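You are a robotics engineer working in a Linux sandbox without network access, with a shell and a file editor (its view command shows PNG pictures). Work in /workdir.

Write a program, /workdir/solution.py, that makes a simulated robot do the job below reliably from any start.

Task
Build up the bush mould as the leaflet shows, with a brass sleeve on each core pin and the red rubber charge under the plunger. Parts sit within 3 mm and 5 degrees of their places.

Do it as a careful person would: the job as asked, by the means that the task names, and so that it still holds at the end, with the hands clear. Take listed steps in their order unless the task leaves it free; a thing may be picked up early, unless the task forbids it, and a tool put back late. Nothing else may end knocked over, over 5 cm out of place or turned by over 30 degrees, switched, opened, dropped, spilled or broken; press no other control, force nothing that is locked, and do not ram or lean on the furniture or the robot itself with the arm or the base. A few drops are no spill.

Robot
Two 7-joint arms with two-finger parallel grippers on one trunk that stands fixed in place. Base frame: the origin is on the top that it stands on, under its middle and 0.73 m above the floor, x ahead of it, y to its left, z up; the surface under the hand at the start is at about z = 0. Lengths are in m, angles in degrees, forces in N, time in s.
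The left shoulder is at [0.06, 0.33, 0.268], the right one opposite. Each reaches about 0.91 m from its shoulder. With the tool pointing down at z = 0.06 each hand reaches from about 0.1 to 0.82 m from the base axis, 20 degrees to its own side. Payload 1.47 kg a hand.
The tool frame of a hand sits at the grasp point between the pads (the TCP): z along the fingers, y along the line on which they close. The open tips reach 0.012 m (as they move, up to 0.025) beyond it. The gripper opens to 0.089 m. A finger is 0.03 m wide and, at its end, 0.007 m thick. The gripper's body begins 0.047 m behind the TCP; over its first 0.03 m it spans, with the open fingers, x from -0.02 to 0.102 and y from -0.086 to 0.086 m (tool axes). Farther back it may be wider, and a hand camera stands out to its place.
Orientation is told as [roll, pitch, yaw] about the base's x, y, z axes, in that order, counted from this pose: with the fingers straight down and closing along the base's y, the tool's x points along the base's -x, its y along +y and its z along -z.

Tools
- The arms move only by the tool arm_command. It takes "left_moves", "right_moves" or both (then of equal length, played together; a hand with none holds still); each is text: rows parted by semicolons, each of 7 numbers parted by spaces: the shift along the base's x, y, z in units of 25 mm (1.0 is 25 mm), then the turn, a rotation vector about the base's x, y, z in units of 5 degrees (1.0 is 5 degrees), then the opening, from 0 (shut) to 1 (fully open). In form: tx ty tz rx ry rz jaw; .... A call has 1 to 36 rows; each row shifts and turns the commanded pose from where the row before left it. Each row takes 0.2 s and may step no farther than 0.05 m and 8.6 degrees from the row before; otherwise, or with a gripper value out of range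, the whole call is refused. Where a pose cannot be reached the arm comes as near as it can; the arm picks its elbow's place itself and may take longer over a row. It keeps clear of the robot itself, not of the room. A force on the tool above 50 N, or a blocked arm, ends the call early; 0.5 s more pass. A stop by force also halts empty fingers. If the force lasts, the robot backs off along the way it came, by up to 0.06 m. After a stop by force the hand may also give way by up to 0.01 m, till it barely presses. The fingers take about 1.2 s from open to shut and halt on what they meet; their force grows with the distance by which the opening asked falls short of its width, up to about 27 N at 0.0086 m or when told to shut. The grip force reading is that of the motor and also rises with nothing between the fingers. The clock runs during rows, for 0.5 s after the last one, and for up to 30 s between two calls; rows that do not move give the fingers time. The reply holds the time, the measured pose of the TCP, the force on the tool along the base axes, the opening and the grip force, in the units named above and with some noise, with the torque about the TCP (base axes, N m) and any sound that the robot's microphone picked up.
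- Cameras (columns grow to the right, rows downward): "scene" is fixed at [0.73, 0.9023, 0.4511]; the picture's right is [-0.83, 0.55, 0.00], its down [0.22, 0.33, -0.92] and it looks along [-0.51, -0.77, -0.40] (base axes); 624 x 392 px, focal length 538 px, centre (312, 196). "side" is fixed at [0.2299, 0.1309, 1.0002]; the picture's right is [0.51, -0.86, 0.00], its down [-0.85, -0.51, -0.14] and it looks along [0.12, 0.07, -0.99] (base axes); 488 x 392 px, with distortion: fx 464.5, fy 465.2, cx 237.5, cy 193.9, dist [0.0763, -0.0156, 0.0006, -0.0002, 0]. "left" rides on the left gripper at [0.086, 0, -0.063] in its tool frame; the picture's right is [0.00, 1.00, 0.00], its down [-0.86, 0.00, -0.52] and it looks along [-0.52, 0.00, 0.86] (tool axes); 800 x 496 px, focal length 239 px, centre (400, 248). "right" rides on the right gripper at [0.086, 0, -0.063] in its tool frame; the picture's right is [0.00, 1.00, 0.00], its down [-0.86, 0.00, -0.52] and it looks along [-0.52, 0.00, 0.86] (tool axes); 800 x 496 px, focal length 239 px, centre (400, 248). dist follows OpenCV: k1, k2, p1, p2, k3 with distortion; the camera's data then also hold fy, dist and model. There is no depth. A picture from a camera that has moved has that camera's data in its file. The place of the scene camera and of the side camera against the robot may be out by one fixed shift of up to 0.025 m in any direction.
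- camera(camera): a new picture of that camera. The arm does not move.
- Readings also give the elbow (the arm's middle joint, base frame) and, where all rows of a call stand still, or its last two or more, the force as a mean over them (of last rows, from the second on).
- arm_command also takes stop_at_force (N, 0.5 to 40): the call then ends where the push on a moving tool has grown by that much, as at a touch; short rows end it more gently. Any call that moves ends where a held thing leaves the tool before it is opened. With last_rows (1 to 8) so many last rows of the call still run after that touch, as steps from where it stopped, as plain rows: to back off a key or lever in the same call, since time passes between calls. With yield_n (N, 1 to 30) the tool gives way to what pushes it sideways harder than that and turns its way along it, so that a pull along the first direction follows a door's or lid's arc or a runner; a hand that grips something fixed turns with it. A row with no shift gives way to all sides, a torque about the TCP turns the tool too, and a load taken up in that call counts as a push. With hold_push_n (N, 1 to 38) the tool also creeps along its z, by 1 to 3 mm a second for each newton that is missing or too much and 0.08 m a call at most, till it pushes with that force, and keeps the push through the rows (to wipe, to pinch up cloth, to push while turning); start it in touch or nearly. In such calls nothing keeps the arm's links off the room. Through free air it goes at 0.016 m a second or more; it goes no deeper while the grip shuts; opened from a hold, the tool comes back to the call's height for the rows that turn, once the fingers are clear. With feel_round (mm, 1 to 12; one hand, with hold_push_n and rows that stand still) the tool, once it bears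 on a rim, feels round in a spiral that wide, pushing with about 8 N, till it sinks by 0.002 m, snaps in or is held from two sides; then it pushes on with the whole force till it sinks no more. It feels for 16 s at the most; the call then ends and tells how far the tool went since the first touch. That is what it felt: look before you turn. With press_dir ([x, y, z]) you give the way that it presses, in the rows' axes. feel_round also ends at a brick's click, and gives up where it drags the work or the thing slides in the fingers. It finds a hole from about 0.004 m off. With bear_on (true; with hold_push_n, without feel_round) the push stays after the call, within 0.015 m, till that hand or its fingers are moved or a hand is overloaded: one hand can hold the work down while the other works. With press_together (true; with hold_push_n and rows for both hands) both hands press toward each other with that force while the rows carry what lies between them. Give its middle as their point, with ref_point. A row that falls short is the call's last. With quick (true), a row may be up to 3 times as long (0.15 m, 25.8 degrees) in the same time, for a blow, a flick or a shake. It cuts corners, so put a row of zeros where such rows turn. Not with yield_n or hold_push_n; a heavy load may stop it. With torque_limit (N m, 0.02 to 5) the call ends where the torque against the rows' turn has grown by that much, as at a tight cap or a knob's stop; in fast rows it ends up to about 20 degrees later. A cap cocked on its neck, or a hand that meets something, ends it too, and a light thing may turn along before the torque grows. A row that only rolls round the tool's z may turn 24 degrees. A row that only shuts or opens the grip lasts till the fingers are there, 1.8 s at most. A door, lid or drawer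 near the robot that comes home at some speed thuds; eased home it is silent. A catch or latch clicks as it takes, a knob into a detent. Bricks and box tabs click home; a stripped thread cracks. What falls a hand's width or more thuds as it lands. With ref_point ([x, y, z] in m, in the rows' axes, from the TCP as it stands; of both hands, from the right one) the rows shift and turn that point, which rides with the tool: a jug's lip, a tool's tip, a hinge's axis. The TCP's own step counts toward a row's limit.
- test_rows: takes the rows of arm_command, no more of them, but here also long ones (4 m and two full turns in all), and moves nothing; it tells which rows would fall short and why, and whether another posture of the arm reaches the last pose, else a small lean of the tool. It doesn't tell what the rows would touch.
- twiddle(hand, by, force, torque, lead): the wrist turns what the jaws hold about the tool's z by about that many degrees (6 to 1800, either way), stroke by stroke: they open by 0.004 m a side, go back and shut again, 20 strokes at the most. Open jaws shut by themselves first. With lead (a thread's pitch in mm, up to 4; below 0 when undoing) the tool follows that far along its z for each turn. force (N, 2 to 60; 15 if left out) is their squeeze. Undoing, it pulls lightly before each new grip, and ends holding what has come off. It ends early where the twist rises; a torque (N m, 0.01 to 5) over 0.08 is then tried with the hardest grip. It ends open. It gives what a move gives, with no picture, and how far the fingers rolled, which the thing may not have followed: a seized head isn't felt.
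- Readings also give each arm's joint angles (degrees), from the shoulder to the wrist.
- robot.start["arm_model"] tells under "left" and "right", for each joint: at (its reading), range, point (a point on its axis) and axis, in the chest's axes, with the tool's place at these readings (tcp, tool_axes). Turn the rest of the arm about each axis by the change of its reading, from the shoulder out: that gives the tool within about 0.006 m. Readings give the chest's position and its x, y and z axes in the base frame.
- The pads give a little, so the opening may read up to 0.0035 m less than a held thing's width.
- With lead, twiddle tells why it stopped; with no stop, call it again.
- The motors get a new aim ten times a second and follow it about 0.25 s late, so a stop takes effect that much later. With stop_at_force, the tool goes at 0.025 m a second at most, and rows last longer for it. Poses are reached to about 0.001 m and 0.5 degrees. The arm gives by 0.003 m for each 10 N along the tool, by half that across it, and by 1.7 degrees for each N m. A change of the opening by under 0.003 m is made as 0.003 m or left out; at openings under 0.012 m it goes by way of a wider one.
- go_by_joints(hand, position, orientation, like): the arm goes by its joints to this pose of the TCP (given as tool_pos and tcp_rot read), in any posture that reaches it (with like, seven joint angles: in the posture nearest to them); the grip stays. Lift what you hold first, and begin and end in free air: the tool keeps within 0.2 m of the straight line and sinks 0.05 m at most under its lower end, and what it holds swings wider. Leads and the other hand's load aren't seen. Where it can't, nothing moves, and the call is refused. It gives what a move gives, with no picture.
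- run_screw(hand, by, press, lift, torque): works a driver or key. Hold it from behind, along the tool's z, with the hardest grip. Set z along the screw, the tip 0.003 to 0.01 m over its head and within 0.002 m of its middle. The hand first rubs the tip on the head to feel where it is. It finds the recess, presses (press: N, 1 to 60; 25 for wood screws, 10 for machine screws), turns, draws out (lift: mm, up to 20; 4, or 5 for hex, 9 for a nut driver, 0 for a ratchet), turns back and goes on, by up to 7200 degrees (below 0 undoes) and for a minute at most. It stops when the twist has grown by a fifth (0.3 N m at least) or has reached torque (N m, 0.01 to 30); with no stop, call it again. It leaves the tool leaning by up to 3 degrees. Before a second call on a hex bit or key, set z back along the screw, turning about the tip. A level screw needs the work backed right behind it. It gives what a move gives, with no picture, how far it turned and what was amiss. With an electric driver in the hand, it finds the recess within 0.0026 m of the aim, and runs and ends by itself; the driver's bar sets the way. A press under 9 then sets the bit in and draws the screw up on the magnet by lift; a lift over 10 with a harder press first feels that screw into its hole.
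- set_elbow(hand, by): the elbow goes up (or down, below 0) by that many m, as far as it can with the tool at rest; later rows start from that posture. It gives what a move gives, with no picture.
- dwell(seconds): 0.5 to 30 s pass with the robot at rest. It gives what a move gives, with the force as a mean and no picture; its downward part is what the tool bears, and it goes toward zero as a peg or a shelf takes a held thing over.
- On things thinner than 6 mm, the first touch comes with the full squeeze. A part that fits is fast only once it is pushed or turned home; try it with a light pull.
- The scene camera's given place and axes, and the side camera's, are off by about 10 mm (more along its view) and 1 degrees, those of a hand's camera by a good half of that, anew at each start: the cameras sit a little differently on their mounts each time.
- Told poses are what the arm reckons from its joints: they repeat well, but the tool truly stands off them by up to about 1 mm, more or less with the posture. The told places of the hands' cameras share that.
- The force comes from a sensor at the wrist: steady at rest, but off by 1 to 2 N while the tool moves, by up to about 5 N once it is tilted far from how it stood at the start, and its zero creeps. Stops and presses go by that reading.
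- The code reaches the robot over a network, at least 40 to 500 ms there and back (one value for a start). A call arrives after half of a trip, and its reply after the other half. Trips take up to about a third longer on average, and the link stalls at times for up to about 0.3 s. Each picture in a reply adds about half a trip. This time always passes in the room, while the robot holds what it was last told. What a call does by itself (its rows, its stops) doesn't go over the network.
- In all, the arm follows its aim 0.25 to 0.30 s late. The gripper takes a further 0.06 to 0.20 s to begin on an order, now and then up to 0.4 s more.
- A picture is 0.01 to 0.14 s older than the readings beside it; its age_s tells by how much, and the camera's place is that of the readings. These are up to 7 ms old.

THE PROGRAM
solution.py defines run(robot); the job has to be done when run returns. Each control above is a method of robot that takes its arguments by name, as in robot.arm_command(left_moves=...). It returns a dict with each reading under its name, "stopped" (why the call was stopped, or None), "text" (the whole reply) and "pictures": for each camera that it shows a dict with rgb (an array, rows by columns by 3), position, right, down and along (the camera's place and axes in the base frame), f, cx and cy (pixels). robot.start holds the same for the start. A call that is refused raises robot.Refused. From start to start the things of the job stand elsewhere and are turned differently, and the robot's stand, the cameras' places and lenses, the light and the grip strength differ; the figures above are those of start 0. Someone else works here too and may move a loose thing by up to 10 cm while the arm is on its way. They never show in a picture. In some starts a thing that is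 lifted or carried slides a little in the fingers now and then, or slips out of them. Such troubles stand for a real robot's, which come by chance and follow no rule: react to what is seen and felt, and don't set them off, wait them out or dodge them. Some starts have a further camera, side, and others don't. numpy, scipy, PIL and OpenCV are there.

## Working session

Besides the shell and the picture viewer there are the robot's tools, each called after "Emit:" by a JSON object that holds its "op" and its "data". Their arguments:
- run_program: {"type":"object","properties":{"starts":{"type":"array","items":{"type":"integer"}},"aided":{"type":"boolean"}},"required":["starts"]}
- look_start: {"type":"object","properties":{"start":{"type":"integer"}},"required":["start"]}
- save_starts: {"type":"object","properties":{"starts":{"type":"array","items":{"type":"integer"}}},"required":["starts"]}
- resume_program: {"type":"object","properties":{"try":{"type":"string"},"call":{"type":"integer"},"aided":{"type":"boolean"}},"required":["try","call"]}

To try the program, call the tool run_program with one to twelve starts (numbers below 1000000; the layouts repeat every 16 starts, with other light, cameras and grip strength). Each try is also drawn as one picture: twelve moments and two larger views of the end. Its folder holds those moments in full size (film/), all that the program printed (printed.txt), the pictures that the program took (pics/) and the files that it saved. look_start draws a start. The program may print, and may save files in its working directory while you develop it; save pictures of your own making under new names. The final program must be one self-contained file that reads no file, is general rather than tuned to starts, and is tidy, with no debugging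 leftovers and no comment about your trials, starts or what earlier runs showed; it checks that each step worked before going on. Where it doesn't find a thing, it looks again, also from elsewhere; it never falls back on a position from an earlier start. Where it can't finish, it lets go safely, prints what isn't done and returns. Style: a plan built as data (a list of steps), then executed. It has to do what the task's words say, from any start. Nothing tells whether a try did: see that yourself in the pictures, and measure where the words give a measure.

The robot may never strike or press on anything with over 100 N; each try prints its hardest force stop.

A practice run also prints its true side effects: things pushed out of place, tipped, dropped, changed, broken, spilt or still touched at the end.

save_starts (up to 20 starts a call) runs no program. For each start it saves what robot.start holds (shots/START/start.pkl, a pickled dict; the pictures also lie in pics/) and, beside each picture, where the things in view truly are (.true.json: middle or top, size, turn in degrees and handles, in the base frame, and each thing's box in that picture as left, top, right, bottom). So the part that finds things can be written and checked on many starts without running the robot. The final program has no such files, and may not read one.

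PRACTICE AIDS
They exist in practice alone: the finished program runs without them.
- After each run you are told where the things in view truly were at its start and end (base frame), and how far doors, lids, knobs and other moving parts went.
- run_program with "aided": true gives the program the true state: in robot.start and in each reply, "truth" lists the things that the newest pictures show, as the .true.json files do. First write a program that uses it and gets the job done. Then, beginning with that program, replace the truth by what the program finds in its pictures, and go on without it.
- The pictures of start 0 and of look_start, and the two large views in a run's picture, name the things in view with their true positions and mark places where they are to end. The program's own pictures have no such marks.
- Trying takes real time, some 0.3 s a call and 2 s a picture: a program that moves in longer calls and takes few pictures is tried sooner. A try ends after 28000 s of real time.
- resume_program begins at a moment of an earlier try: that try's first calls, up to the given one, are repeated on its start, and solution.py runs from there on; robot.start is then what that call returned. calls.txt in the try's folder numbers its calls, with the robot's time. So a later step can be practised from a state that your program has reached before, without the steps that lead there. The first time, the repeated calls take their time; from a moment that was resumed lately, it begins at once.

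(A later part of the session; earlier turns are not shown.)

Emit:
{"op": "resume_program", "data": {"try": "019_start55", "call": 312, "aided": true}}

```text
start 55: the program ran to its end; ended at 812 s after 46 calls; force stops 0; side effects: none; picture: runs/023_start55/film.png
truly, at the start (base frame, m): mould base middle [0.509, -0.027, 0.014], turned 99.0 degrees; core pin middle [0.407, -0.043, 0.026], turned 93.0 degrees; core pin middle [0.365, -0.046, 0.026], turned 93.0 degrees; core pin middle [0.323, -0.048, 0.026], turned 93.0 degrees; guide pin middle [0.396, -0.09, 0.036], turned 93.0 degrees; guide pin middle [0.34, -0.093, 0.036], turned 93.0 degrees; brass sleeve middle [0.633, -0.1, 0.013], turned 68.0 degrees; brass sleeve middle [0.328, 0.083, 0.013], turned -50.0 degrees; brass sleeve middle [0.429, 0.116, 0.013], turned 17.0 degrees; cavity plate middle [0.73, 0.029, 0.013], turned -174.0 degrees; transfer pot middle [0.771, -0.065, 0.012], turned 179.0 degrees; rubber charge middle [0.582, 0.237, 0.006], turned -157.0 degrees; mould plunger middle [0.665, 0.13, 0.014], turned 30.0 degrees; pin block middle [0.366, -0.069, 0.009], turned -177.0 degrees; mould leaflet middle [0.64, -0.27, 0.133], turned 178.0 degrees
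truly, at the end (base frame, m): mould base middle [0.509, -0.027, 0.014], turned 99.0 degrees; guide pin middle [0.52, -0.095, 0.042], turned 99.0 degrees; guide pin middle [0.498, 0.041, 0.042], turned 143.0 degrees; cavity plate middle [0.509, -0.027, 0.041], turned 99.0 degrees; transfer pot middle [0.51, -0.026, 0.066], turned -81.0 degrees; rubber charge middle [0.508, -0.027, 0.066], turned 100.0 degrees; mould plunger middle [0.665, 0.13, 0.014], turned 30.0 degrees
```

```bash
cd /workdir && d=$(ls -d runs/* | tail -1); grep -v "^    view" $d/log.txt | grep -E -A1 "touch|TRUE|in socket|Error|File" | grep -v "^--" | cut -c1-170 | head -60
```

```text
in socket rubber charge (-0.3 -0.8 0.8 | 1.0 -0.0 0.0) 0.77 (0.9 -0.8 1.4 | 0.7 4.8 -0.0) 0.77
TRUE [('mould base', [0.509, -0.027, 0.014], 99.0), ('transfer pot', [0.509, -0.026, 0.066], -81.0), ('rubber charge', [0.509, -0.027, 0.066], 100.0)]
    702.3 l (450.3 -5.1 206.0 | -128.6 0.0 -0.1) F[0.2, 0.0, 0.5] T[0.0, 0.04, 0.0] w0.0 g17 j[-5, 109, 91] 
touch stopped in row 16 (left hand): the force on the tool changed by as much as was asked; the commanded pose now lies on the row's line, as far along as the tool got
    717.8 l (508.8 -24.8 95.1 | 99.8 -0.1 0.0) F[-0.1, -1.8, 2.8] T[-0.08, 0.01, 0.0] w0.0 g17 j[8, 102, -39] 
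in socket rubber charge (3.1 0.2 0.4 | 1.3 -0.0 -0.0) 0.74 (3.8 0.2 1.8 | 1.0 4.9 -0.0) 0.79
TRUE [('mould base', [0.509, -0.027, 0.014], 99.0), ('transfer pot', [0.509, -0.026, 0.066], -81.0), ('rubber charge', [0.508, -0.024, 0.066], 100.0)]
    736.8 l (450.2 -5.2 205.1 | -128.6 0.0 -0.1) F[0.5, 0.5, 0.3] T[-0.08, 0.08, 0.01] w0.0 g19 j[-3, 109, 92] 
touch stopped in row 16 (left hand): the force on the tool changed by as much as was asked; the commanded pose now lies on the row's line, as far along as the tool got
    752.3 l (506.9 -26.0 95.0 | 100.6 0.0 -0.6) F[1.3, 1.9, 3.1] T[0.0, 0.05, 0.0] w0.0 g19 j[9, 102, -37] 
in socket rubber charge (0.7 1.4 0.4 | 0.9 -0.1 -0.0) 0.81 (1.7 1.4 1.2 | 0.9 4.6 -0.1) 0.80
TRUE [('mould base', [0.509, -0.027, 0.014], 99.0), ('transfer pot', [0.509, -0.026, 0.066], -81.0), ('rubber charge', [0.507, -0.027, 0.066], 100.0)]
    771.2 l (448.3 -2.3 206.6 | -128.4 -0.1 0.1) F[0.4, 0.3, 0.6] T[-0.05, 0.07, 0.0] w0.0 g18 j[-2, 110, 92] 
touch stopped in row 18 (left hand): the force on the tool changed by as much as was asked; the commanded pose now lies on the row's line, as far along as the tool got
    787.0 l (508.2 -26.4 95.0 | 99.6 0.0 0.0) F[-3.1, 1.8, 6.7] T[0.02, 0.15, 0.04] w0.0 g17 j[10, 102, -38] 
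in socket rubber charge (0.9 0.9 0.9 | 1.0 -0.2 0.0) 0.80 (1.9 1.0 1.8 | 0.8 4.6 -0.0) 0.78
TRUE [('mould base', [0.509, -0.027, 0.014], 99.0), ('transfer pot', [0.51, -0.026, 0.066], -81.0), ('rubber charge', [0.508, -0.027, 0.066], 100.0)]
    811.9 l (186.6 601.8 400.2 | -114.7 -0.2 -0.2) F[0.3, 0.7, 0.4] T[-0.1, 0.06, 0.0] w36.1 g0 j[-36, 116, 32] 
```

```bash
cd /workdir && wc -l src/*.py && cat build.sh && cat src/j_job.py
```

```text
   96 src/a_geometry.py
  218 src/b_shapes.py
   36 src/c_steps.py
  220 src/d_arm.py
  201 src/e_sight.py
  200 src/f_search.py
  253 src/g_plan.py
  153 src/h_bench.py
  196 src/i_hands.py
  307 src/j_job.py
   78 src/z_dev.py
 1958 total
#!/bin/bash
# ./build.sh [final]
cd /workdir
if [ "$1" = final ]; then cat src/[a-y]_*.py | grep -v '#DEV' > solution.py; else cat src/[a-z]_*.py > solution.py; fi
python -m py_compile solution.py && wc -l solution.py
# ---------------------------------------------------------------------------------------------------
# Carrying out the plan
# ---------------------------------------------------------------------------------------------------

ATTEMPTS = 12
SKEWS = (0, 6, -6, 12, -12, 18, -18)

# How a part may sit in the fingers, the likeliest first: its spread, and the shifts that it is looked for at
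HOLDS = ((spread(0.4, 1, 0.4, 0.5, 0.5, 0.7), STAY),
         (spread(0.5, 1, 4, 0.7, 2, 0.7), [pose(z=z) for z in (0, 0.004, -0.004, -0.008, -0.012)]),
         (spread(3, 1, 3, 0.7, 4, 0.7), [pose(x) for x in (0, 0.005, -0.005)] + [pose(pitch=10), pose(pitch=-10)]))


class Job:
    def __init__(self, robot):
        self.bench = Bench()
        self.hands = Hands(robot, self.bench)

    def expect(self, thing, views, within):
        """Makes sure that a thing is still about where it was."""
        moved = self.bench.observe(thing, views)
        if moved is None:
            self.bench.lose(thing)
        if moved is None or moved > within:
            raise Setback(f"the {(thing.holder or thing).shape.name} isn't where it was")

    # ---- taking a part ----

    def rooms(self, thing):
        """The room that each arm has around a thing, with the cost of using that arm."""
        return [(self.hands.room(arm, thing), 0.0 if arm is self.hands.arm else 1.2) for arm in self.hands.arms]

    def fetch(self, step):
        """Takes a part for a step; if none can go straight to its place, one is first brought to where it can."""
        bench, shape = self.bench, step.shape
        parts = [thing for thing in bench.scene if thing.shape is shape and thing.holder is not bench.base]
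        parts.sort(key=lambda thing: distance(thing.pose, bench.base.pose))
        grips = upright_grips(shape, step.tips, step.drops_in)
        for thing in parts:
            grip = thing.upright and plan_grip(self.rooms(thing), thing, grips, bench.target(step), step.floor)
            if grip:
                return self.take(thing, grip)
        for thing in parts:
            if not (thing.upright or shape.radius):
                return self.tip_back(thing)
            kinds = ([upright_grips(shape, step.tips, skews=SKEWS)] if thing.upright else
                     [lying_grips(shape), scooping_grips(shape)])
            for grips in kinds:
                grip = plan_grip(self.rooms(thing), thing, grips)
                if grip:
                    self.take(thing, grip)
                    return self.put_down()
        raise Setback("there is no way to grip it")

    def take(self, thing, grip):
        """Comes down over a part, looking at it twice, grips it and lifts it."""
        hands, arm = self.hands, grip.arm
        log("grip", arm.name, grip.cost, show(grip.pads @ DOWN), round(grip.span, 3), round(grip.opening, 3), grip.skew)  #DEV
        hands.engage(arm)
        arm.jaw, slack = grip.opening / FULL_OPENING, 0.0 if thing.upright else 0.005
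        pick = grip.pick_tool(thing)
        arm.tried.append(pick)
        height = max(TRAVEL_HEIGHT, thing.top + 0.03) - lowest_tip(pick, 0.02)
        hands.go(hands.room(arm, thing).way_up(pick, grip.opening, height)[0][-1])
        self.expect(thing, [arm.look()], 0.008 + slack)
        hands.creep(raised(grip.pick_tool(thing), thing.top + 0.012))
        self.expect(thing, [arm.look()], 0.005 + slack)
        pick = grip.pick_tool(thing)
        if hands.room(arm, thing).gap([pick], grip.opening) <= 0:
            raise Setback("there is no room for the hand")
        hands.align(shifted(pick, z=arm.tool[2, 3] - pick[2, 3]))
        hands.creep(pick, 0.003)
        log("at pick", show(inverse(pick) @ arm.tool))  #DEV
        if thing.upright:
            view = arm.look()
            self.expect(thing, [view], 0.003)
            if thing.holder:
                best_fit([view], [thing], self.bench.scene, thing.pose, spread(1, 1, 0.1, 0.1, 0.1, 0.01), STAY, 3.0)
        arm.set_opening(0)
        thing.holder, arm.held = None, thing
        arm.hold = arm.firm_hold = grip.hold(thing, arm.tool)
        if not arm.grips or arm.opening > grip.span + 0.0025 + slack:
            arm.release()
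            self.bench.lose(thing)
            raise Setback("the grip missed")
        hands.rise()
        self.check_hold(arm.look())

    def check_hold(self, view):
        """Measures how the part sits in the fingers, and whether it has slid."""
        arm = self.hands.arm
        if not arm.grips:
            raise Setback("the part isn't in the fingers")
        thing, points = arm.held, Thing(arm.held.shape, pose()).skin()
        pivot = pose(*(view.tool @ pad_frame(thing.shape))[:3, 3], bearing_of(view.tool[:, 1]) - 90)
        fits = []
        for doubt, starts in HOLDS:
            thing.pose = view.tool @ arm.firm_hold
            fits.append((best_fit([view], [thing], (), pivot, doubt, starts, 4.0), thing.pose))
        log("hold", *[(round(s, 2), show(inverse(pivot) @ f @ inverse(view.tool @ arm.firm_hold) @ pivot)) for s, f in fits])  #DEV
        best = max(range(len(fits)), key=lambda rank: fits[rank][0] - 0.2 * rank)
        (before, seen), (after, _) = (view.project(apply(fits[rank][1], points)) for rank in (0, best))
        arm.hold = inverse(view.tool) @ fits[0][1]
        if np.linalg.norm(after - before, axis=1)[seen].mean() > 3:
            log("SLID", best, np.linalg.norm(after - before, axis=1)[seen].mean())  #DEV
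            arm.hold = arm.firm_hold = inverse(view.tool) @ fits[best][1]
        view.load = arm.load
        log_hold(view)  #DEV

    # ---- setting a part to rights ----

    def find_rest(self):
        """A tool pose that stands the held part on a free spot or, failing that, lays it there as it hangs."""
        arm, room = self.hands.arm, self.hands.room(self.hands.arm)
        shape = arm.held.shape
        spots = [spot for spot in self.bench.free_spots(shape) if 0.25 < np.linalg.norm((spot - arm.shoulder)[:2]) < 0.65]
        for posture, lowest in ((pose(), -0.003), (settled(shape, arm.load.pose), -np.inf)):
            tool = posture @ inverse(arm.hold)
            tips = lowest_tip(tool, shape.width)
            for spot in spots[::3] if tips > lowest else ():
                tools = [pose(*spot[:2], max(0, 0.001 - tips), yaw) @ tool for yaw in range(0, 360, 20)]
                index = best_pose(room, tools, shape.width, arm.opening + 0.009, TRAVEL_HEIGHT, 1.5)[1]
                if index is not None and self.hands.route(shifted(tools[index], z=TRAVEL_HEIGHT)):
                    return tools[index]
        raise Setback("there is nowhere to put it down")

    def put_down(self):
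        hands, arm = self.hands, self.hands.arm
        hands.rise()
        hands.go(shifted(self.find_rest(), z=TRAVEL_HEIGHT))
        self.check_hold(arm.look())
        rest, thing = self.find_rest(), arm.held
        hands.go(shifted(rest, z=TRAVEL_HEIGHT))
        hands.creep(shifted(rest, z=0.008))
        touched = arm.straight(shifted(rest, z=-0.006), 0.001, stop_at_force=3)
        if not (touched and arm.grips):
            raise Setback("it didn't come to rest")
        log("put down", show(arm.load.pose))  #DEV
        thing.pose = pose(*arm.load.middle[:2], 0, heading(arm.load.pose))
        if not arm.load.upright:
            self.bench.lose(thing)
        arm.release()
        hands.rise()

    def tip_back(self, thing):
        """Pushes a flat part that lies on its side over onto its underside."""
        way = unit(-thing.pose[:3, 2] * (1, 1, 0))
        start = pose(*(thing.middle - way * (thing.shape.height / 2 + 0.02))[:2], 0, bearing_of(way))
        tools = [raised(start @ pose(yaw=yaw, pitch=lean) @ DOWN, thing.top - 0.008) for yaw in (90, -90) for lean in (0, 20, -20)]
        for room, _ in sorted(self.rooms(thing), key=lambda entry: entry[1]):
            free = [tool for tool in tools if room.gap([shifted(tool, *share * way) for share in (0, 0.02, 0.04)], 0) > 0.002]
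            if free:
                self.hands.engage(room.arm)
                room.arm.jaw = 0.0
                self.hands.go(raised(free[0], TRAVEL_HEIGHT))
                self.bench.lose(thing)
                self.hands.creep(free[0])
                self.hands.creep(shifted(free[0], *0.04 * way), 0.003)
                return
        raise Setback("it lies on its side, with no room to tip it back")

    # ---- setting it in ----

    def bring(self, step):
        """Carries the held part to just over its place, looking at the mould on the way; gives the seated tool pose."""
        hands, base = self.hands, self.bench.base
        arm, shape = hands.arm, step.shape
        turn = best_place(hands.room(arm), shape, inverse(arm.hold), self.bench.target(step), step.floor)[1]
        if turn is None:
            raise Setback("it can't be set in as it is held")

        def tool_at(height):
            return shifted(self.bench.target(step), z=height - step.seat) @ turn @ inverse(arm.hold)

        arm.tried.append(tool_at(max(step.seat, step.floor - step.tips[0])))
        high, views = max(TRAVEL_HEIGHT, step.mouth + 0.025), []
        for side in (0.09, -0.09) if step.hides_mould else (0,):
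            stops = (shifted(tool_at(high) @ pose(y=side), z=rise) for rise in (0, 0.05, 0.1))
            stop = next(filter(hands.route, stops), None)
            if stop is not None:
                hands.go(stop)
                views.append(arm.look())
                self.check_hold(views[-1])
        if not views:
            raise Setback("the mould can't be looked at")
        self.expect(base, views, 0.008)
        if step.hides_mould:
            hands.go(tool_at(high))
        hands.creep(tool_at(step.mouth + 0.012))
        view = arm.look()
        self.check_hold(view)
        if not step.hides_mould:
            self.expect(base, [view], 0.004)
        hands.creep(tool_at(step.mouth + 0.003), 0.003)
        hands.align(tool_at(step.mouth + 0.003))
        log("at mouth", show(inverse(tool_at(step.mouth + 0.003)) @ arm.tool))  #DEV
        return tool_at(step.seat)

    def push_home(self, step, seated):
        """Lowers the held part till it is seated, or as far as the fingers can go with it."""
        arm = self.hands.arm
        deepest = shifted(seated, z=max(-0.008, step.floor + 0.002 - lowest_tip(seated, arm.opening)))
        home = max(seated[2, 3], deepest[2, 3])
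        for force in (8, 8, None, 12, 16):
            if force:
                arm.straight(shifted(arm.tool, z=deepest[2, 3] - arm.tool[2, 3]), 0.0015, stop_at_force=force)
            else:
                arm.follow([arm.tool], hold_push_n=8, feel_round=2 if step.follows_pot else 3, press_dir=[0, 0, -1])
            log("underside at", force, (arm.tool @ arm.hold)[2, 3].round(4))  #DEV
            if not arm.grips:
                raise Setback("the part isn't in the fingers")
            if arm.tool[2, 3] < home + TOLERANCE / 2:
                return
        if arm.tool[2, 3] > home + TOLERANCE:
            raise Setback("it doesn't go in")

    def set_in(self, step):
        """Sets the held part in its place, lets it go and checks it there."""
        hands, bench = self.hands, self.bench
        arm, thing = hands.arm, hands.arm.held
        self.push_home(step, self.bring(step))
        if not step.hides_mould:
            self.expect(bench.base, [arm.look()], 0.003)
        log("before release", show(inverse(bench.target(step)) @ arm.load.pose))  #DEV
        arm.release()
        thing.pose = bench.target(step)
        bench.lose(thing)
        hands.creep(raised(arm.tool, max(thing.top, step.floor) + 0.025))
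        views = [arm.look()]
        if step.follows_pot:
            views += hands.views_of(thing.middle, FROM_THREE_SIDES)
        self.check_place(step, thing, views)

    def check_place(self, step, thing, views):
        """Counts a part as set in if it plainly sits true; if not, it stays missing and is looked at from all round."""
        bench = self.bench
        bench.accept(thing, Sighting(bench.target(step), 0.0))
        bench.observe(bench.base, views)
        sighting = bench.in_socket(thing, bench.target(step), bench.base, views)
        if sighting.holder and sighting.support > PLAIN:
            bench.accept(thing, sighting)
        else:
            bench.lose(thing)

    # ---- the whole job ----

    def take_stock(self):
        """Gets the hand clear after a setback, and looks for whatever is missing."""
        hands, arm = self.hands, self.hands.arm
        if arm.held and not arm.grips:
            arm.held.pose = pose(*arm.load.middle[:2], 0, heading(arm.tool))
            self.bench.lose(arm.held)
            arm.release()
        hands.rise()
        while self.bench.missing:
            hands.seek(self.bench.missing[0])

    def carry_out(self, step):
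        """Tries a step till it is done; tells whether it is. A part that twice won't go in is gripped anew."""
        hands, tries_with_hold = self.hands, 0
        for arm in hands.arms:
            arm.tried.clear()
        for _ in range(ATTEMPTS):
            try:
                self.take_stock()
                if self.bench.is_done(step):
                    return True
                if hands.arm.held and tries_with_hold >= 2:
                    self.put_down()
                if not hands.arm.held:
                    tries_with_hold = 0
                    self.fetch(step)
                if hands.arm.held:
                    tries_with_hold += 1
                    self.set_in(step)
            except Setback as setback:
                print(f"{step.title}: {setback}")
                log("SETBACK", setback)  #DEV
                if "found" in str(setback) or "no way" in str(setback): break  #DEV
        return self.bench.is_done(step)

    def withdraw(self):
        """Lets go of whatever is still held, and takes the hands clear."""
        hands = self.hands
        for action in (self.put_down, hands.park) if hands.arm.held and hands.arm.grips else (hands.park,):
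            try:
                action()
            except Setback as setback:
                print(f"withdrawing: {setback}")


def run(robot):
    job = Job(robot)
    start_log(job)  #DEV
    steps = list(PLAN)
    try:
        job.hands.unfold()
        job.hands.survey()
        while steps and job.carry_out(steps[0]):
            log("==== done:", steps[0].title)  #DEV
            steps.pop(0)
    except Setback as setback:
        print(setback)
    job.withdraw()
    print("Not done: " + ", ".join(step.title for step in steps) if steps else "The mould is built.")
```

```bash
cd /workdir && cat src/h_bench.py src/g_plan.py
```

```text
# ---------------------------------------------------------------------------------------------------
# Keeping track of the things
# ---------------------------------------------------------------------------------------------------

SURE, PLAIN, LIKELY = 0.66, 0.55, 0.42  # support: in any picture, in pictures from all round, if nothing fits better
FAINT, FAIR = 0.2, 0.6                  # template scores
FOUND = 0.3                             # support times template score that a thing needs at a new place
STAY = [pose()]
NUDGES = STAY + [pose(x, y) for x, y in ((0.005, 0), (-0.005, 0), (0, 0.005), (0, -0.005))]
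COCKED = [pose(z=0.0035, pitch=pitch) for pitch in (-4.5, 4.5)]  # with one end on the pot's rim
ROD_IN_PLACE, PLATE_IN_PLACE = spread(0.5, 0.5, 4, 0.5, 0.5, 0.01), spread(3, 3, 1.5, 1.5, 1.5, 3)


def period_of(thing):
    """By how much a thing has to turn on the bench to look the same again; 0 if it always does."""
    if thing.shape.radius:
        return 0 if thing.upright else 180
    return 360 if thing.shape in (BLOCK, LEAFLET) or not thing.upright else 180


@dataclass
class Sighting:
    pose: np.ndarray
    support: float
    score: float = FAIR
    holder: Thing = None

    @property
    def merit(self):
        return self.support * self.score


class Bench:
    """What is known of the things, and how pictures bring that up to date."""

    def __init__(self):
        self.base, self.block, self.leaflet, self.pot = (Thing(shape, pose()) for shape in (BASE, BLOCK, LEAFLET, POT))
        self.things = [self.base, self.block, self.leaflet, self.pot]
        self.things += [Thing(shape, pose()) for shape in (PLATE, CHARGE, PLUNGER, SLEEVE, SLEEVE, SLEEVE)]
        self.things += [Thing(shape, pose(*at, STORE_FLOOR), self.block) for shape in STORES for at in STORES[shape]]
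        self.missing = [thing for thing in self.things if not thing.holder]
        self.spots = np.zeros((0, 3))  # where parts may be put down, and how much room there is

    @property
    def scene(self):
        return [thing for thing in self.things if (thing.holder or thing) not in self.missing]

    def group(self, thing):
        """A thing's holder, or itself, with all that is set into it."""
        root = thing.holder or thing
        return [root] + [other for other in self.things if other.holder is root]

    def lose(self, thing):
        root = thing.holder or thing
        if root not in self.missing:
            self.missing.append(root)

    def accept(self, thing, sighting):
        move_group(self.group(thing), sighting.pose)
        thing.holder = sighting.holder
        if thing in self.missing:
            self.missing.remove(thing)

    def target(self, step):
        play = inverse(self.base.pose) @ self.pot.pose if step.follows_pot and self.pot.holder else pose()
        return self.base.pose @ pose(step.x, 0, step.seat) @ pose(*step.follows_pot * play[:2, 3], 0, wrap(heading(play), 180))

    def filled(self, shape, place):
        return any(thing.holder and thing.shape is shape and distance(thing.pose, place) < 0.008 for thing in self.things)

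    def is_done(self, step):
        return self.filled(step.shape, self.target(step))

    def free_spots(self, shape):
        """Where there is room to put a part down, the nearest to the mould first."""
        room = np.hypot(shape.length, shape.height) / 2 + 0.02
        spots = self.spots[self.spots[:, 2] > room] * (1, 1, 0)
        for thing in self.scene:
            if thing.shape is not LEAFLET and thing.bottom < 0.005:
                spots = spots[~thing.contains(spots, room + 0.02)]
        return spots[np.argsort(np.linalg.norm(spots - self.base.middle, axis=1))]

    def in_socket(self, thing, place, holder, views):
        """How a part shows in a place of the block or the mould; it counts as set in only if it sits true."""
        before, rod, fits = thing.pose, bool(thing.shape.radius), []
        for starts in [STAY] if rod or len(views) < 2 else [STAY, COCKED]:
            thing.pose = place
            share = best_fit(views, [thing], self.scene, place, ROD_IN_PLACE if rod else PLATE_IN_PLACE, starts, 5.0)
            fits.append((share, inverse(place) @ thing.pose))
        log("in socket", thing.shape.name, *["%s %.2f" % (show(off), share) for share, off in fits])  #DEV
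        thing.pose, (share, off) = before, fits[-1] if fits[-1][0] > fits[0][0] + 0.05 else fits[0]
        if (distance(off, pose()) > TOLERANCE or angle_between(off, pose()) > TURN_TOLERANCE
                or tilt(off) > TURN_TOLERANCE / 2):
            return Sighting(place @ off, share)
        return Sighting(place if rod else place @ pose(*off[:2, 3], 0, heading(off)), share, FAIR, holder)

    def in_sockets(self, thing, views):
        places = [(self.block.pose @ pose(*at, STORE_FLOOR), self.block) for at in STORES.get(thing.shape, ())]
        places += [(self.target(step), self.base) for step in PLAN if step.shape is thing.shape]
        return [self.in_socket(thing, *place, views) for place in places if not self.filled(thing.shape, place[0])]

    def sightings(self, views, chart, thing, count, starts=STAY, fallen=False):
        """Where a thing's group shows, the best first; a fallen part may be on its side, or on or in another thing."""
        things = self.group(thing)
        root, before, shape = things[0], things[0].pose, things[0].shape
        others = [other for other in self.scene if other not in things]
        solids = [other for other in others if other.shape is not LEAFLET]
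        found, postures, levels = [], [pose() if root.upright else on_side(shape)], {max(round(root.bottom, 3), 0.0)}
        if fallen and shape not in (BASE, BLOCK):
            found, postures = self.in_sockets(root, views), [pose(), on_side(shape)]
            levels = {0.0} | {round(other.top, 3) for other in solids if other.shape.boxes}
        for posture, z in itertools.product(postures, levels):
            move_group(things, posture)
            pattern = joint_template(things) if root.upright else fallen_template(shape)
            for frame, score in chart.best_poses(pattern, period_of(root), 2 if z else count, z, solids):
                if score > FAINT:
                    move_group(things, frame @ posture)
                    share = fit_resting(views, things, others + things, starts, 3.0 if len(views) > 3 else 4.0, solids)
                    found.append(Sighting(root.pose, share, score))
                    if (fallen and shape.radius and not root.upright and share < 0.75
                            and any(solid.contains(root.middle, shape.height / 2) for solid in solids)):
                        share = fit_leaning(views, root, others + things, solids)
                        found.append(Sighting(root.pose, share - 0.05, score))
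        move_group(things, before)
        return sorted((sighting for sighting in found if sighting.support > 0), key=lambda sighting: -sighting.merit)

    def observe(self, thing, views):
        """Finds a thing's group at its last place or near it; tells how far it has moved, or None."""
        things = self.group(thing)
        root, before, middle = things[0], things[0].pose, things[0].middle
        for starts in (STAY, NUDGES):
            move_group(things, before)
            share = fit_resting(views, things, self.scene, starts)
            if share >= SURE:
                break
        else:
            log("   doubt", root.shape.name, share, show(root.pose))  #DEV
            chart = Chart(views, (middle[:2] - 0.13, middle[:2] + 0.13), 0.0015 if root.shape.radius else 0.002)
            found = self.sightings(views, chart, root, 4, NUDGES)
            log_sightings("   search", root, found)  #DEV
            if found and found[0].merit > FOUND and found[0].support > share + 0.08:
                move_group(things, found[0].pose)
            elif share < LIKELY:
                move_group(things, before)
                return None
        if root.upright:
            turn = heading(root.pose) - heading(before)
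            move_group(things, root.pose @ pose(yaw=(wrap(turn, period_of(root)) if period_of(root) else 0.0) - turn))
        moved = np.linalg.norm(root.middle - middle) + np.radians(angle_between(root.pose, before)) * root.shape.length / 2
        log("seen", root.shape.name, share, show(root.pose), "moved %.1f" % (moved * 1000))  #DEV
        return moved


# ---------------------------------------------------------------------------------------------------
# Planning: room for the hand, grips and routes
# ---------------------------------------------------------------------------------------------------

TRAVEL_HEIGHT = 0.098  # what hangs lowest from a hand passes over every pin at this height
UPRIGHT_RISE = 0.032   # so far up a hand always goes straight, to get off pins and out of holes
PAD_DEPTH = 0.008      # from the finger tips to the middle of what they hold
GRAZING = 0.0012       # how close the tips come to the face that a rod lies on


def balls(points, radius):
    return np.c_[points, np.full(len(points), radius)]


def trunk_balls(arms):
    """The arms' columns and the mast between them."""
    mast = [balls(spaced((0, 0, 0), (0, 0, 0.06), 0.01), 0.049),
            balls(spaced((-0.09, 0, 0.098), (0.058, 0, 0.098), 0.01), 0.032),
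            balls(spaced((0, 0, 0.11), (-0.2, 0, 0.76), 0.02), 0.035)]
    return np.vstack(mast + [balls(spaced((*arm.shoulder[:2], 0), arm.shoulder, 0.015), 0.068) for arm in arms])


class Room:
    """What one arm has to keep clear of while the other one is parked."""

    def __init__(self, arm, arms, things):
        self.arm = arm
        bulky = [trunk_balls(arms)]
        for other in arms:
            if other is not arm:
                there = distance(other.tool, other.parked) < 0.02
                centres, radii = other.links(other.angles if there else other.postures(other.parked)[0])
                bulky += [np.c_[centres[0], radii + 0.02], balls([other.shoulder], 0.14),
                          balls(apply(other.parked, [(0, 0, -0.02), (0.03, 0, -0.1)]), 0.11)]
        bulky += [balls(thing.skin(), 0.008) for thing in things if thing.shape is LEAFLET]
        self.bulky = np.vstack(bulky)
        self.all = np.vstack(bulky + [balls(thing.skin(), 0) for thing in things if thing.shape is not LEAFLET])

    def around(self, frame, boxes):
        """The least gap between some boxes in a frame and anything in the room, up to 3 cm."""
        low, high = np.array(boxes).transpose(1, 0, 2)
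        local = (self.all[:, :3] - frame[:3, 3]) @ frame[:3, :3]
        reach = self.all[:, 3:] + 0.03
        near = ((local > low.min(0) - reach) & (local < high.max(0) + reach)).all(1)
        outside = np.maximum(np.maximum(low[:, None] - local[near], local[near] - high[:, None]), 0)
        return (np.linalg.norm(outside, axis=2) - self.all[near, 3]).min(initial=0.03)

    def hand_gap(self, tool, opening):
        over_bench = apply(tool, HAND_CORNERS)[:, 2].min()
        return min(over_bench, self.around(tool, finger_boxes(opening) + HAND_BOXES))

    def load_gap(self, shape, frame):
        return self.around(frame, [((-shape.length / 2, -shape.width / 2, 0),
                                    (shape.length / 2, shape.width / 2, shape.height))])

    def arm_gap(self, angles):
        """The least gap around the wrist and forearm of a posture."""
        centres, radii = self.arm.links(angles)
        beyond = np.linalg.norm(centres[0] - self.arm.shoulder, axis=1) > 0.22
        apart = np.linalg.norm(centres[0][beyond, None] - self.bulky[:, :3], axis=2)
        return min((apart - radii[beyond, None] - self.bulky[:, 3]).min(), (centres[0, :, 2] - radii).min())

    def gap(self, tools, opening):
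        """The least gap around the arm and its load over some tool poses; negative if one is out of reach."""
        postures, reached = self.arm.postures(tools)
        if not reached.all():
            return -1.0
        gaps = [min(self.hand_gap(tool, opening), self.arm_gap(angles)) for tool, angles in zip(tools, postures)]
        if self.arm.held:
            gaps += [self.load_gap(self.arm.held.shape, tool @ self.arm.hold) for tool in tools]
        return min(gaps)

    def way_up(self, tool, opening, height, upright=UPRIGHT_RISE):
        """Poses that lead up by a height, and the hand's least gap; where it is tight they back out along the tool."""
        rises, ways = np.linspace(0, height, int(height / 0.015) + 2)[1:], []
        for drift in (np.zeros(2), tool[:2, 2] / min(tool[2, 2], -0.7)):
            way = [shifted(tool, *drift * max(rise - upright, 0), rise) for rise in rises]
            ways.append((way, min(self.hand_gap(stop, opening) for stop in way)))
            if ways[-1][1] > min(0.005, self.hand_gap(tool, opening) - MM):
                break
        return max(ways, key=lambda way: way[1])

    def route(self, goal, opening):
        """A free path from the tool's pose to a goal, swinging about the shoulder; None if there is none."""
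        arm = self.arm
        start, end = arm.to_polar(arm.tool), arm.to_polar(goal)
        needed = min(0.012, self.gap([goal], opening) - MM, max(self.gap([arm.tool], opening), 0) - MM)
        if needed < -MM:
            return None
        for rise, (inner, outer) in itertools.product((0, 0.05, 0.12, 0.2, 0.28), ((0, 1), (0.3, 0.55), (0.3, 0.36))):
            stops = [start, start.copy(), end.copy(), end]
            for stop in stops[1:3]:
                stop[1] = np.clip(stop[1], inner, outer)
                stop[2] = max(stop[2], min(start[2], end[2]) + rise)
            path = []
            for a, b in zip(stops, stops[1:]):
                change = np.abs(b - a)
                count = max(np.hypot(np.radians(change[0]) * max(a[1], b[1]), np.hypot(*change[1:3])) / 0.03,
                            (abs((b - a)[0] + (b - a)[3]) + change[4:].sum()) / 7.5)
                path += [arm.from_polar(*stop) for stop in np.linspace(a, b, int(np.ceil(count)) + 1)[1:]]
            path = path or [goal]
            if self.gap(path[:-1] or path, opening) >= needed:
                return path
        return None


def pad_frame(shape):
    """The middle of the pads in the tool frame, when they hold a shape."""
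    return pose(z=tip_reach(shape.width) - PAD_DEPTH)


def pads_over_tips(slant):
    """How high the middle of the pads is over their lowest corner when the tool slants."""
    return PAD_DEPTH * np.cos(np.radians(slant)) + 0.015 * abs(np.sin(np.radians(slant)))


def lowest_tip(tool, opening):
    return apply(tool, np.vstack([corners(*box) for box in finger_boxes(opening)[::4]]))[:, 2].min()


def raised(tool, height):
    """The tool moved straight up or down till its open finger tips are at a height."""
    return shifted(tool, z=height - lowest_tip(tool, 0.02))


def turns_of(shape):
    """The turns about the upright that leave a thing looking the same."""
    return [pose(yaw=yaw) for yaw in (range(0, 360, 15) if shape.radius else (0, 180))]


@dataclass
class Grip:
    pads: np.ndarray         # the middle of the pads in the thing's frame, with the tool's axes
    span: float              # how wide the thing is between the fingers
    margin: float            # the room on each side of it as they come down
    cost: float
    skew: float = 0.0        # a sideways lean at the pick only, for the farthest reach
    arm: Arm = None
    turn: np.ndarray = None  # which way round the thing is taken

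    @property
    def opening(self):
        return min(self.span + 2 * self.margin, FULL_OPENING)

    def pick_tool(self, thing):
        return thing.pose @ self.turn @ self.pads @ pose(roll=self.skew) @ inverse(pad_frame(thing.shape))

    def hold(self, thing, tool):
        """The thing's pose in the tool frame once the fingers have shut at a pose and drawn it between them."""
        off = inverse(thing.pose @ self.turn @ self.pads) @ tool @ pad_frame(thing.shape)
        pitch = np.degrees(np.arctan2(off[0, 2], off[2, 2]))
        return pad_frame(thing.shape) @ inverse(self.pads @ pose(off[0, 3], 0, off[2, 3], pitch=pitch))


def bearing_offset(shape, tips, lean):
    """How far aside of their middle leaning pads bear on a flat part."""
    pad = apply(pose(z=tips + pads_over_tips(lean), pitch=lean), np.mgrid[-15:16, 0:1, -8:30].reshape(3, -1).T * MM)
    return 0.0 if shape.radius else pad[pad[:, 2] < shape.height, 0].mean()


def upright_grips(shape, tip_heights, centred=False, skews=(0,)):
    """Grips from above on a standing part, with the pads bearing on its middle or beside it."""
    offsets = (0,) if shape.radius or centred else (0, -0.012, 0.012, -0.024, 0.024)
    grips = []
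    for (rank, tips), lean in itertools.product(enumerate(tip_heights), (0, 7, -7, 14, -14, 21, -21, 28, -28)):
        pads = pose(-bearing_offset(shape, tips, lean), 0, tips + pads_over_tips(lean), pitch=lean) @ DOWN
        for offset, margin, skew in itertools.product(offsets, (0.007, 0.0035), skews):
            cost = 0.8 * rank + (lean / 16) ** 2 + (offset / 0.014) ** 2 + 0.6 * (margin < 0.005) + (skew / 9) ** 2
            if not (skew and (offset or rank or margin < 0.005)):
                grips.append(Grip(shifted(pads, offset), shape.width, margin, cost, skew))
    return grips


def lying_grips(shape):
    """Slanting grips by the pads' corners, which let a lying rod be stood up."""
    grips = []
    for margin, side, lean, along in itertools.product((0.013, 0.008, 0.004), (1, -1), (30, 38, 45, 52, 60), (0, 0.012, -0.012)):
        over = GRAZING + pads_over_tips(90 - lean) - shape.radius
        tips = max(shape.height / 2 - 0.016, 0.002) + along
        pads = pose(side * over, 0, tips + pads_over_tips(lean), pitch=side * lean) @ DOWN
        hand = apply(pads @ inverse(pad_frame(shape)), HAND_CORNERS)
        if 0.002 <= tips <= max(shape.height - 0.024, 0.002) and hand[:, 2].min() > 0.007:
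            grips.append(Grip(pads, shape.width, margin, 100 * (0.013 - margin) + ((lean - 38) / 15) ** 2 + 50 * abs(along)))
    return grips


def scooping_grips(shape):
    """Grips from above at any angle to a lying rod, which only get it out of a corner."""
    grips = []
    for margin, angle, lean, aside in itertools.product((0.008, 0.003), range(0, 180, 15), (0, 15, -15, 30, -30),
                                                        (0, 0.007, -0.007, 0.014, -0.014)):
        across, along = np.abs([np.cos(np.radians(angle)), np.sin(np.radians(angle))])
        if abs(aside + 0.015 * np.sign(lean)) < 0.016:
            pads = pose(shape.radius - GRAZING - pads_over_tips(lean), 0, shape.height / 2, pitch=90)
            grips.append(Grip(pads @ pose(yaw=angle) @ pose(aside, pitch=lean), across * shape.width + along * shape.height,
                              margin, 100 * (0.008 - margin + abs(aside)) + along + 2 * across * along + (lean / 20) ** 2))
    return grips


def best_pose(room, tools, width, opening, clear_height, bound, upright=np.inf):
    """Of some tool poses, the one that is best reached from above and has most room: (cost, index)."""
    above = [shifted(tool, z=clear_height) for tool in tools]
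    postures, reached = room.arm.postures(tools + above)
    elbow, wrist = postures[:len(tools), 3], postures[:len(tools), 6]
    strain = 0.4 * (wrist / 180) ** 2 + 0.5 * ramp(elbow, 55, 36) + 0.5 * ramp(elbow, 172, 179)
    for tried in room.arm.tried:
        strain += [float(distance(tool, tried) < 0.015 and angle_between(tool, tried) < 20) for tool in tools]
    best = bound, None
    for index in sorted(np.flatnonzero(reached.reshape(2, -1).all(0)), key=lambda index: strain[index]):
        tool = tools[index]
        if strain[index] >= best[0]:
            break
        gap = min(room.hand_gap(tool, opening), room.hand_gap(tool, width) + MM)
        if gap > MM and lowest_tip(tool, width) > 0:
            gap = min(gap, room.arm_gap(postures[index]), room.arm_gap(postures[len(tools) + index]),
                      room.way_up(tool, opening, clear_height, upright)[1])
            cost = strain[index] + 4 * ramp(gap, 0.008, 0) ** 2
            if gap > MM and cost < best[0]:
                best = cost, index
    return best


def best_place(room, shape, tool, target, floor, bound=20.0):
    """Which way round a thing, held by a tool pose in its frame, is best set at a target: (cost, turn)."""
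    turns, clear_height = turns_of(shape), max(TRAVEL_HEIGHT - target[2, 3], 0.04)
    places = [target @ turn @ tool for turn in turns]
    places = [shifted(place, z=max(0, floor + 0.005 - lowest_tip(place, shape.width))) for place in places]
    cost, index = best_pose(room, places, shape.width, shape.width + 0.008, clear_height, bound)
    return cost, None if index is None else turns[index]


def plan_grip(rooms, thing, grips, target=None, floor=0.0):
    """The easiest of some grips that takes a thing and, if there is a target, sets it there above a floor."""
    shape, turns, best = thing.shape, turns_of(thing.shape), None
    clear_height = max(TRAVEL_HEIGHT - thing.bottom, 0.04)
    if not thing.upright:
        turns = [end @ pose(yaw=yaw) for end in (pose(), pose(z=shape.height, roll=180)) for yaw in (0, 180)]
    options = [(arm_cost + grip.cost, room, grip) for room, arm_cost in rooms for grip in grips]
    for cost, room, grip in sorted(options, key=lambda option: option[0]):
        bound = (best.cost if best else 20.0) - cost
        if bound <= 0:
            break
        picks = [replace(grip, turn=turn).pick_tool(thing) for turn in turns]
        pick_cost, pick = best_pose(room, picks, shape.width, grip.opening, clear_height, bound, UPRIGHT_RISE)
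        place_cost, turn = 0.0, pose()
        if pick is not None and target is not None:
            tool = grip.pads @ inverse(pad_frame(shape))
            place_cost, turn = best_place(room, shape, tool, target, floor, bound - pick_cost)
        if pick is not None and turn is not None:
            best = replace(grip, cost=cost + pick_cost + place_cost, arm=room.arm, turn=turns[pick])
    return best
```

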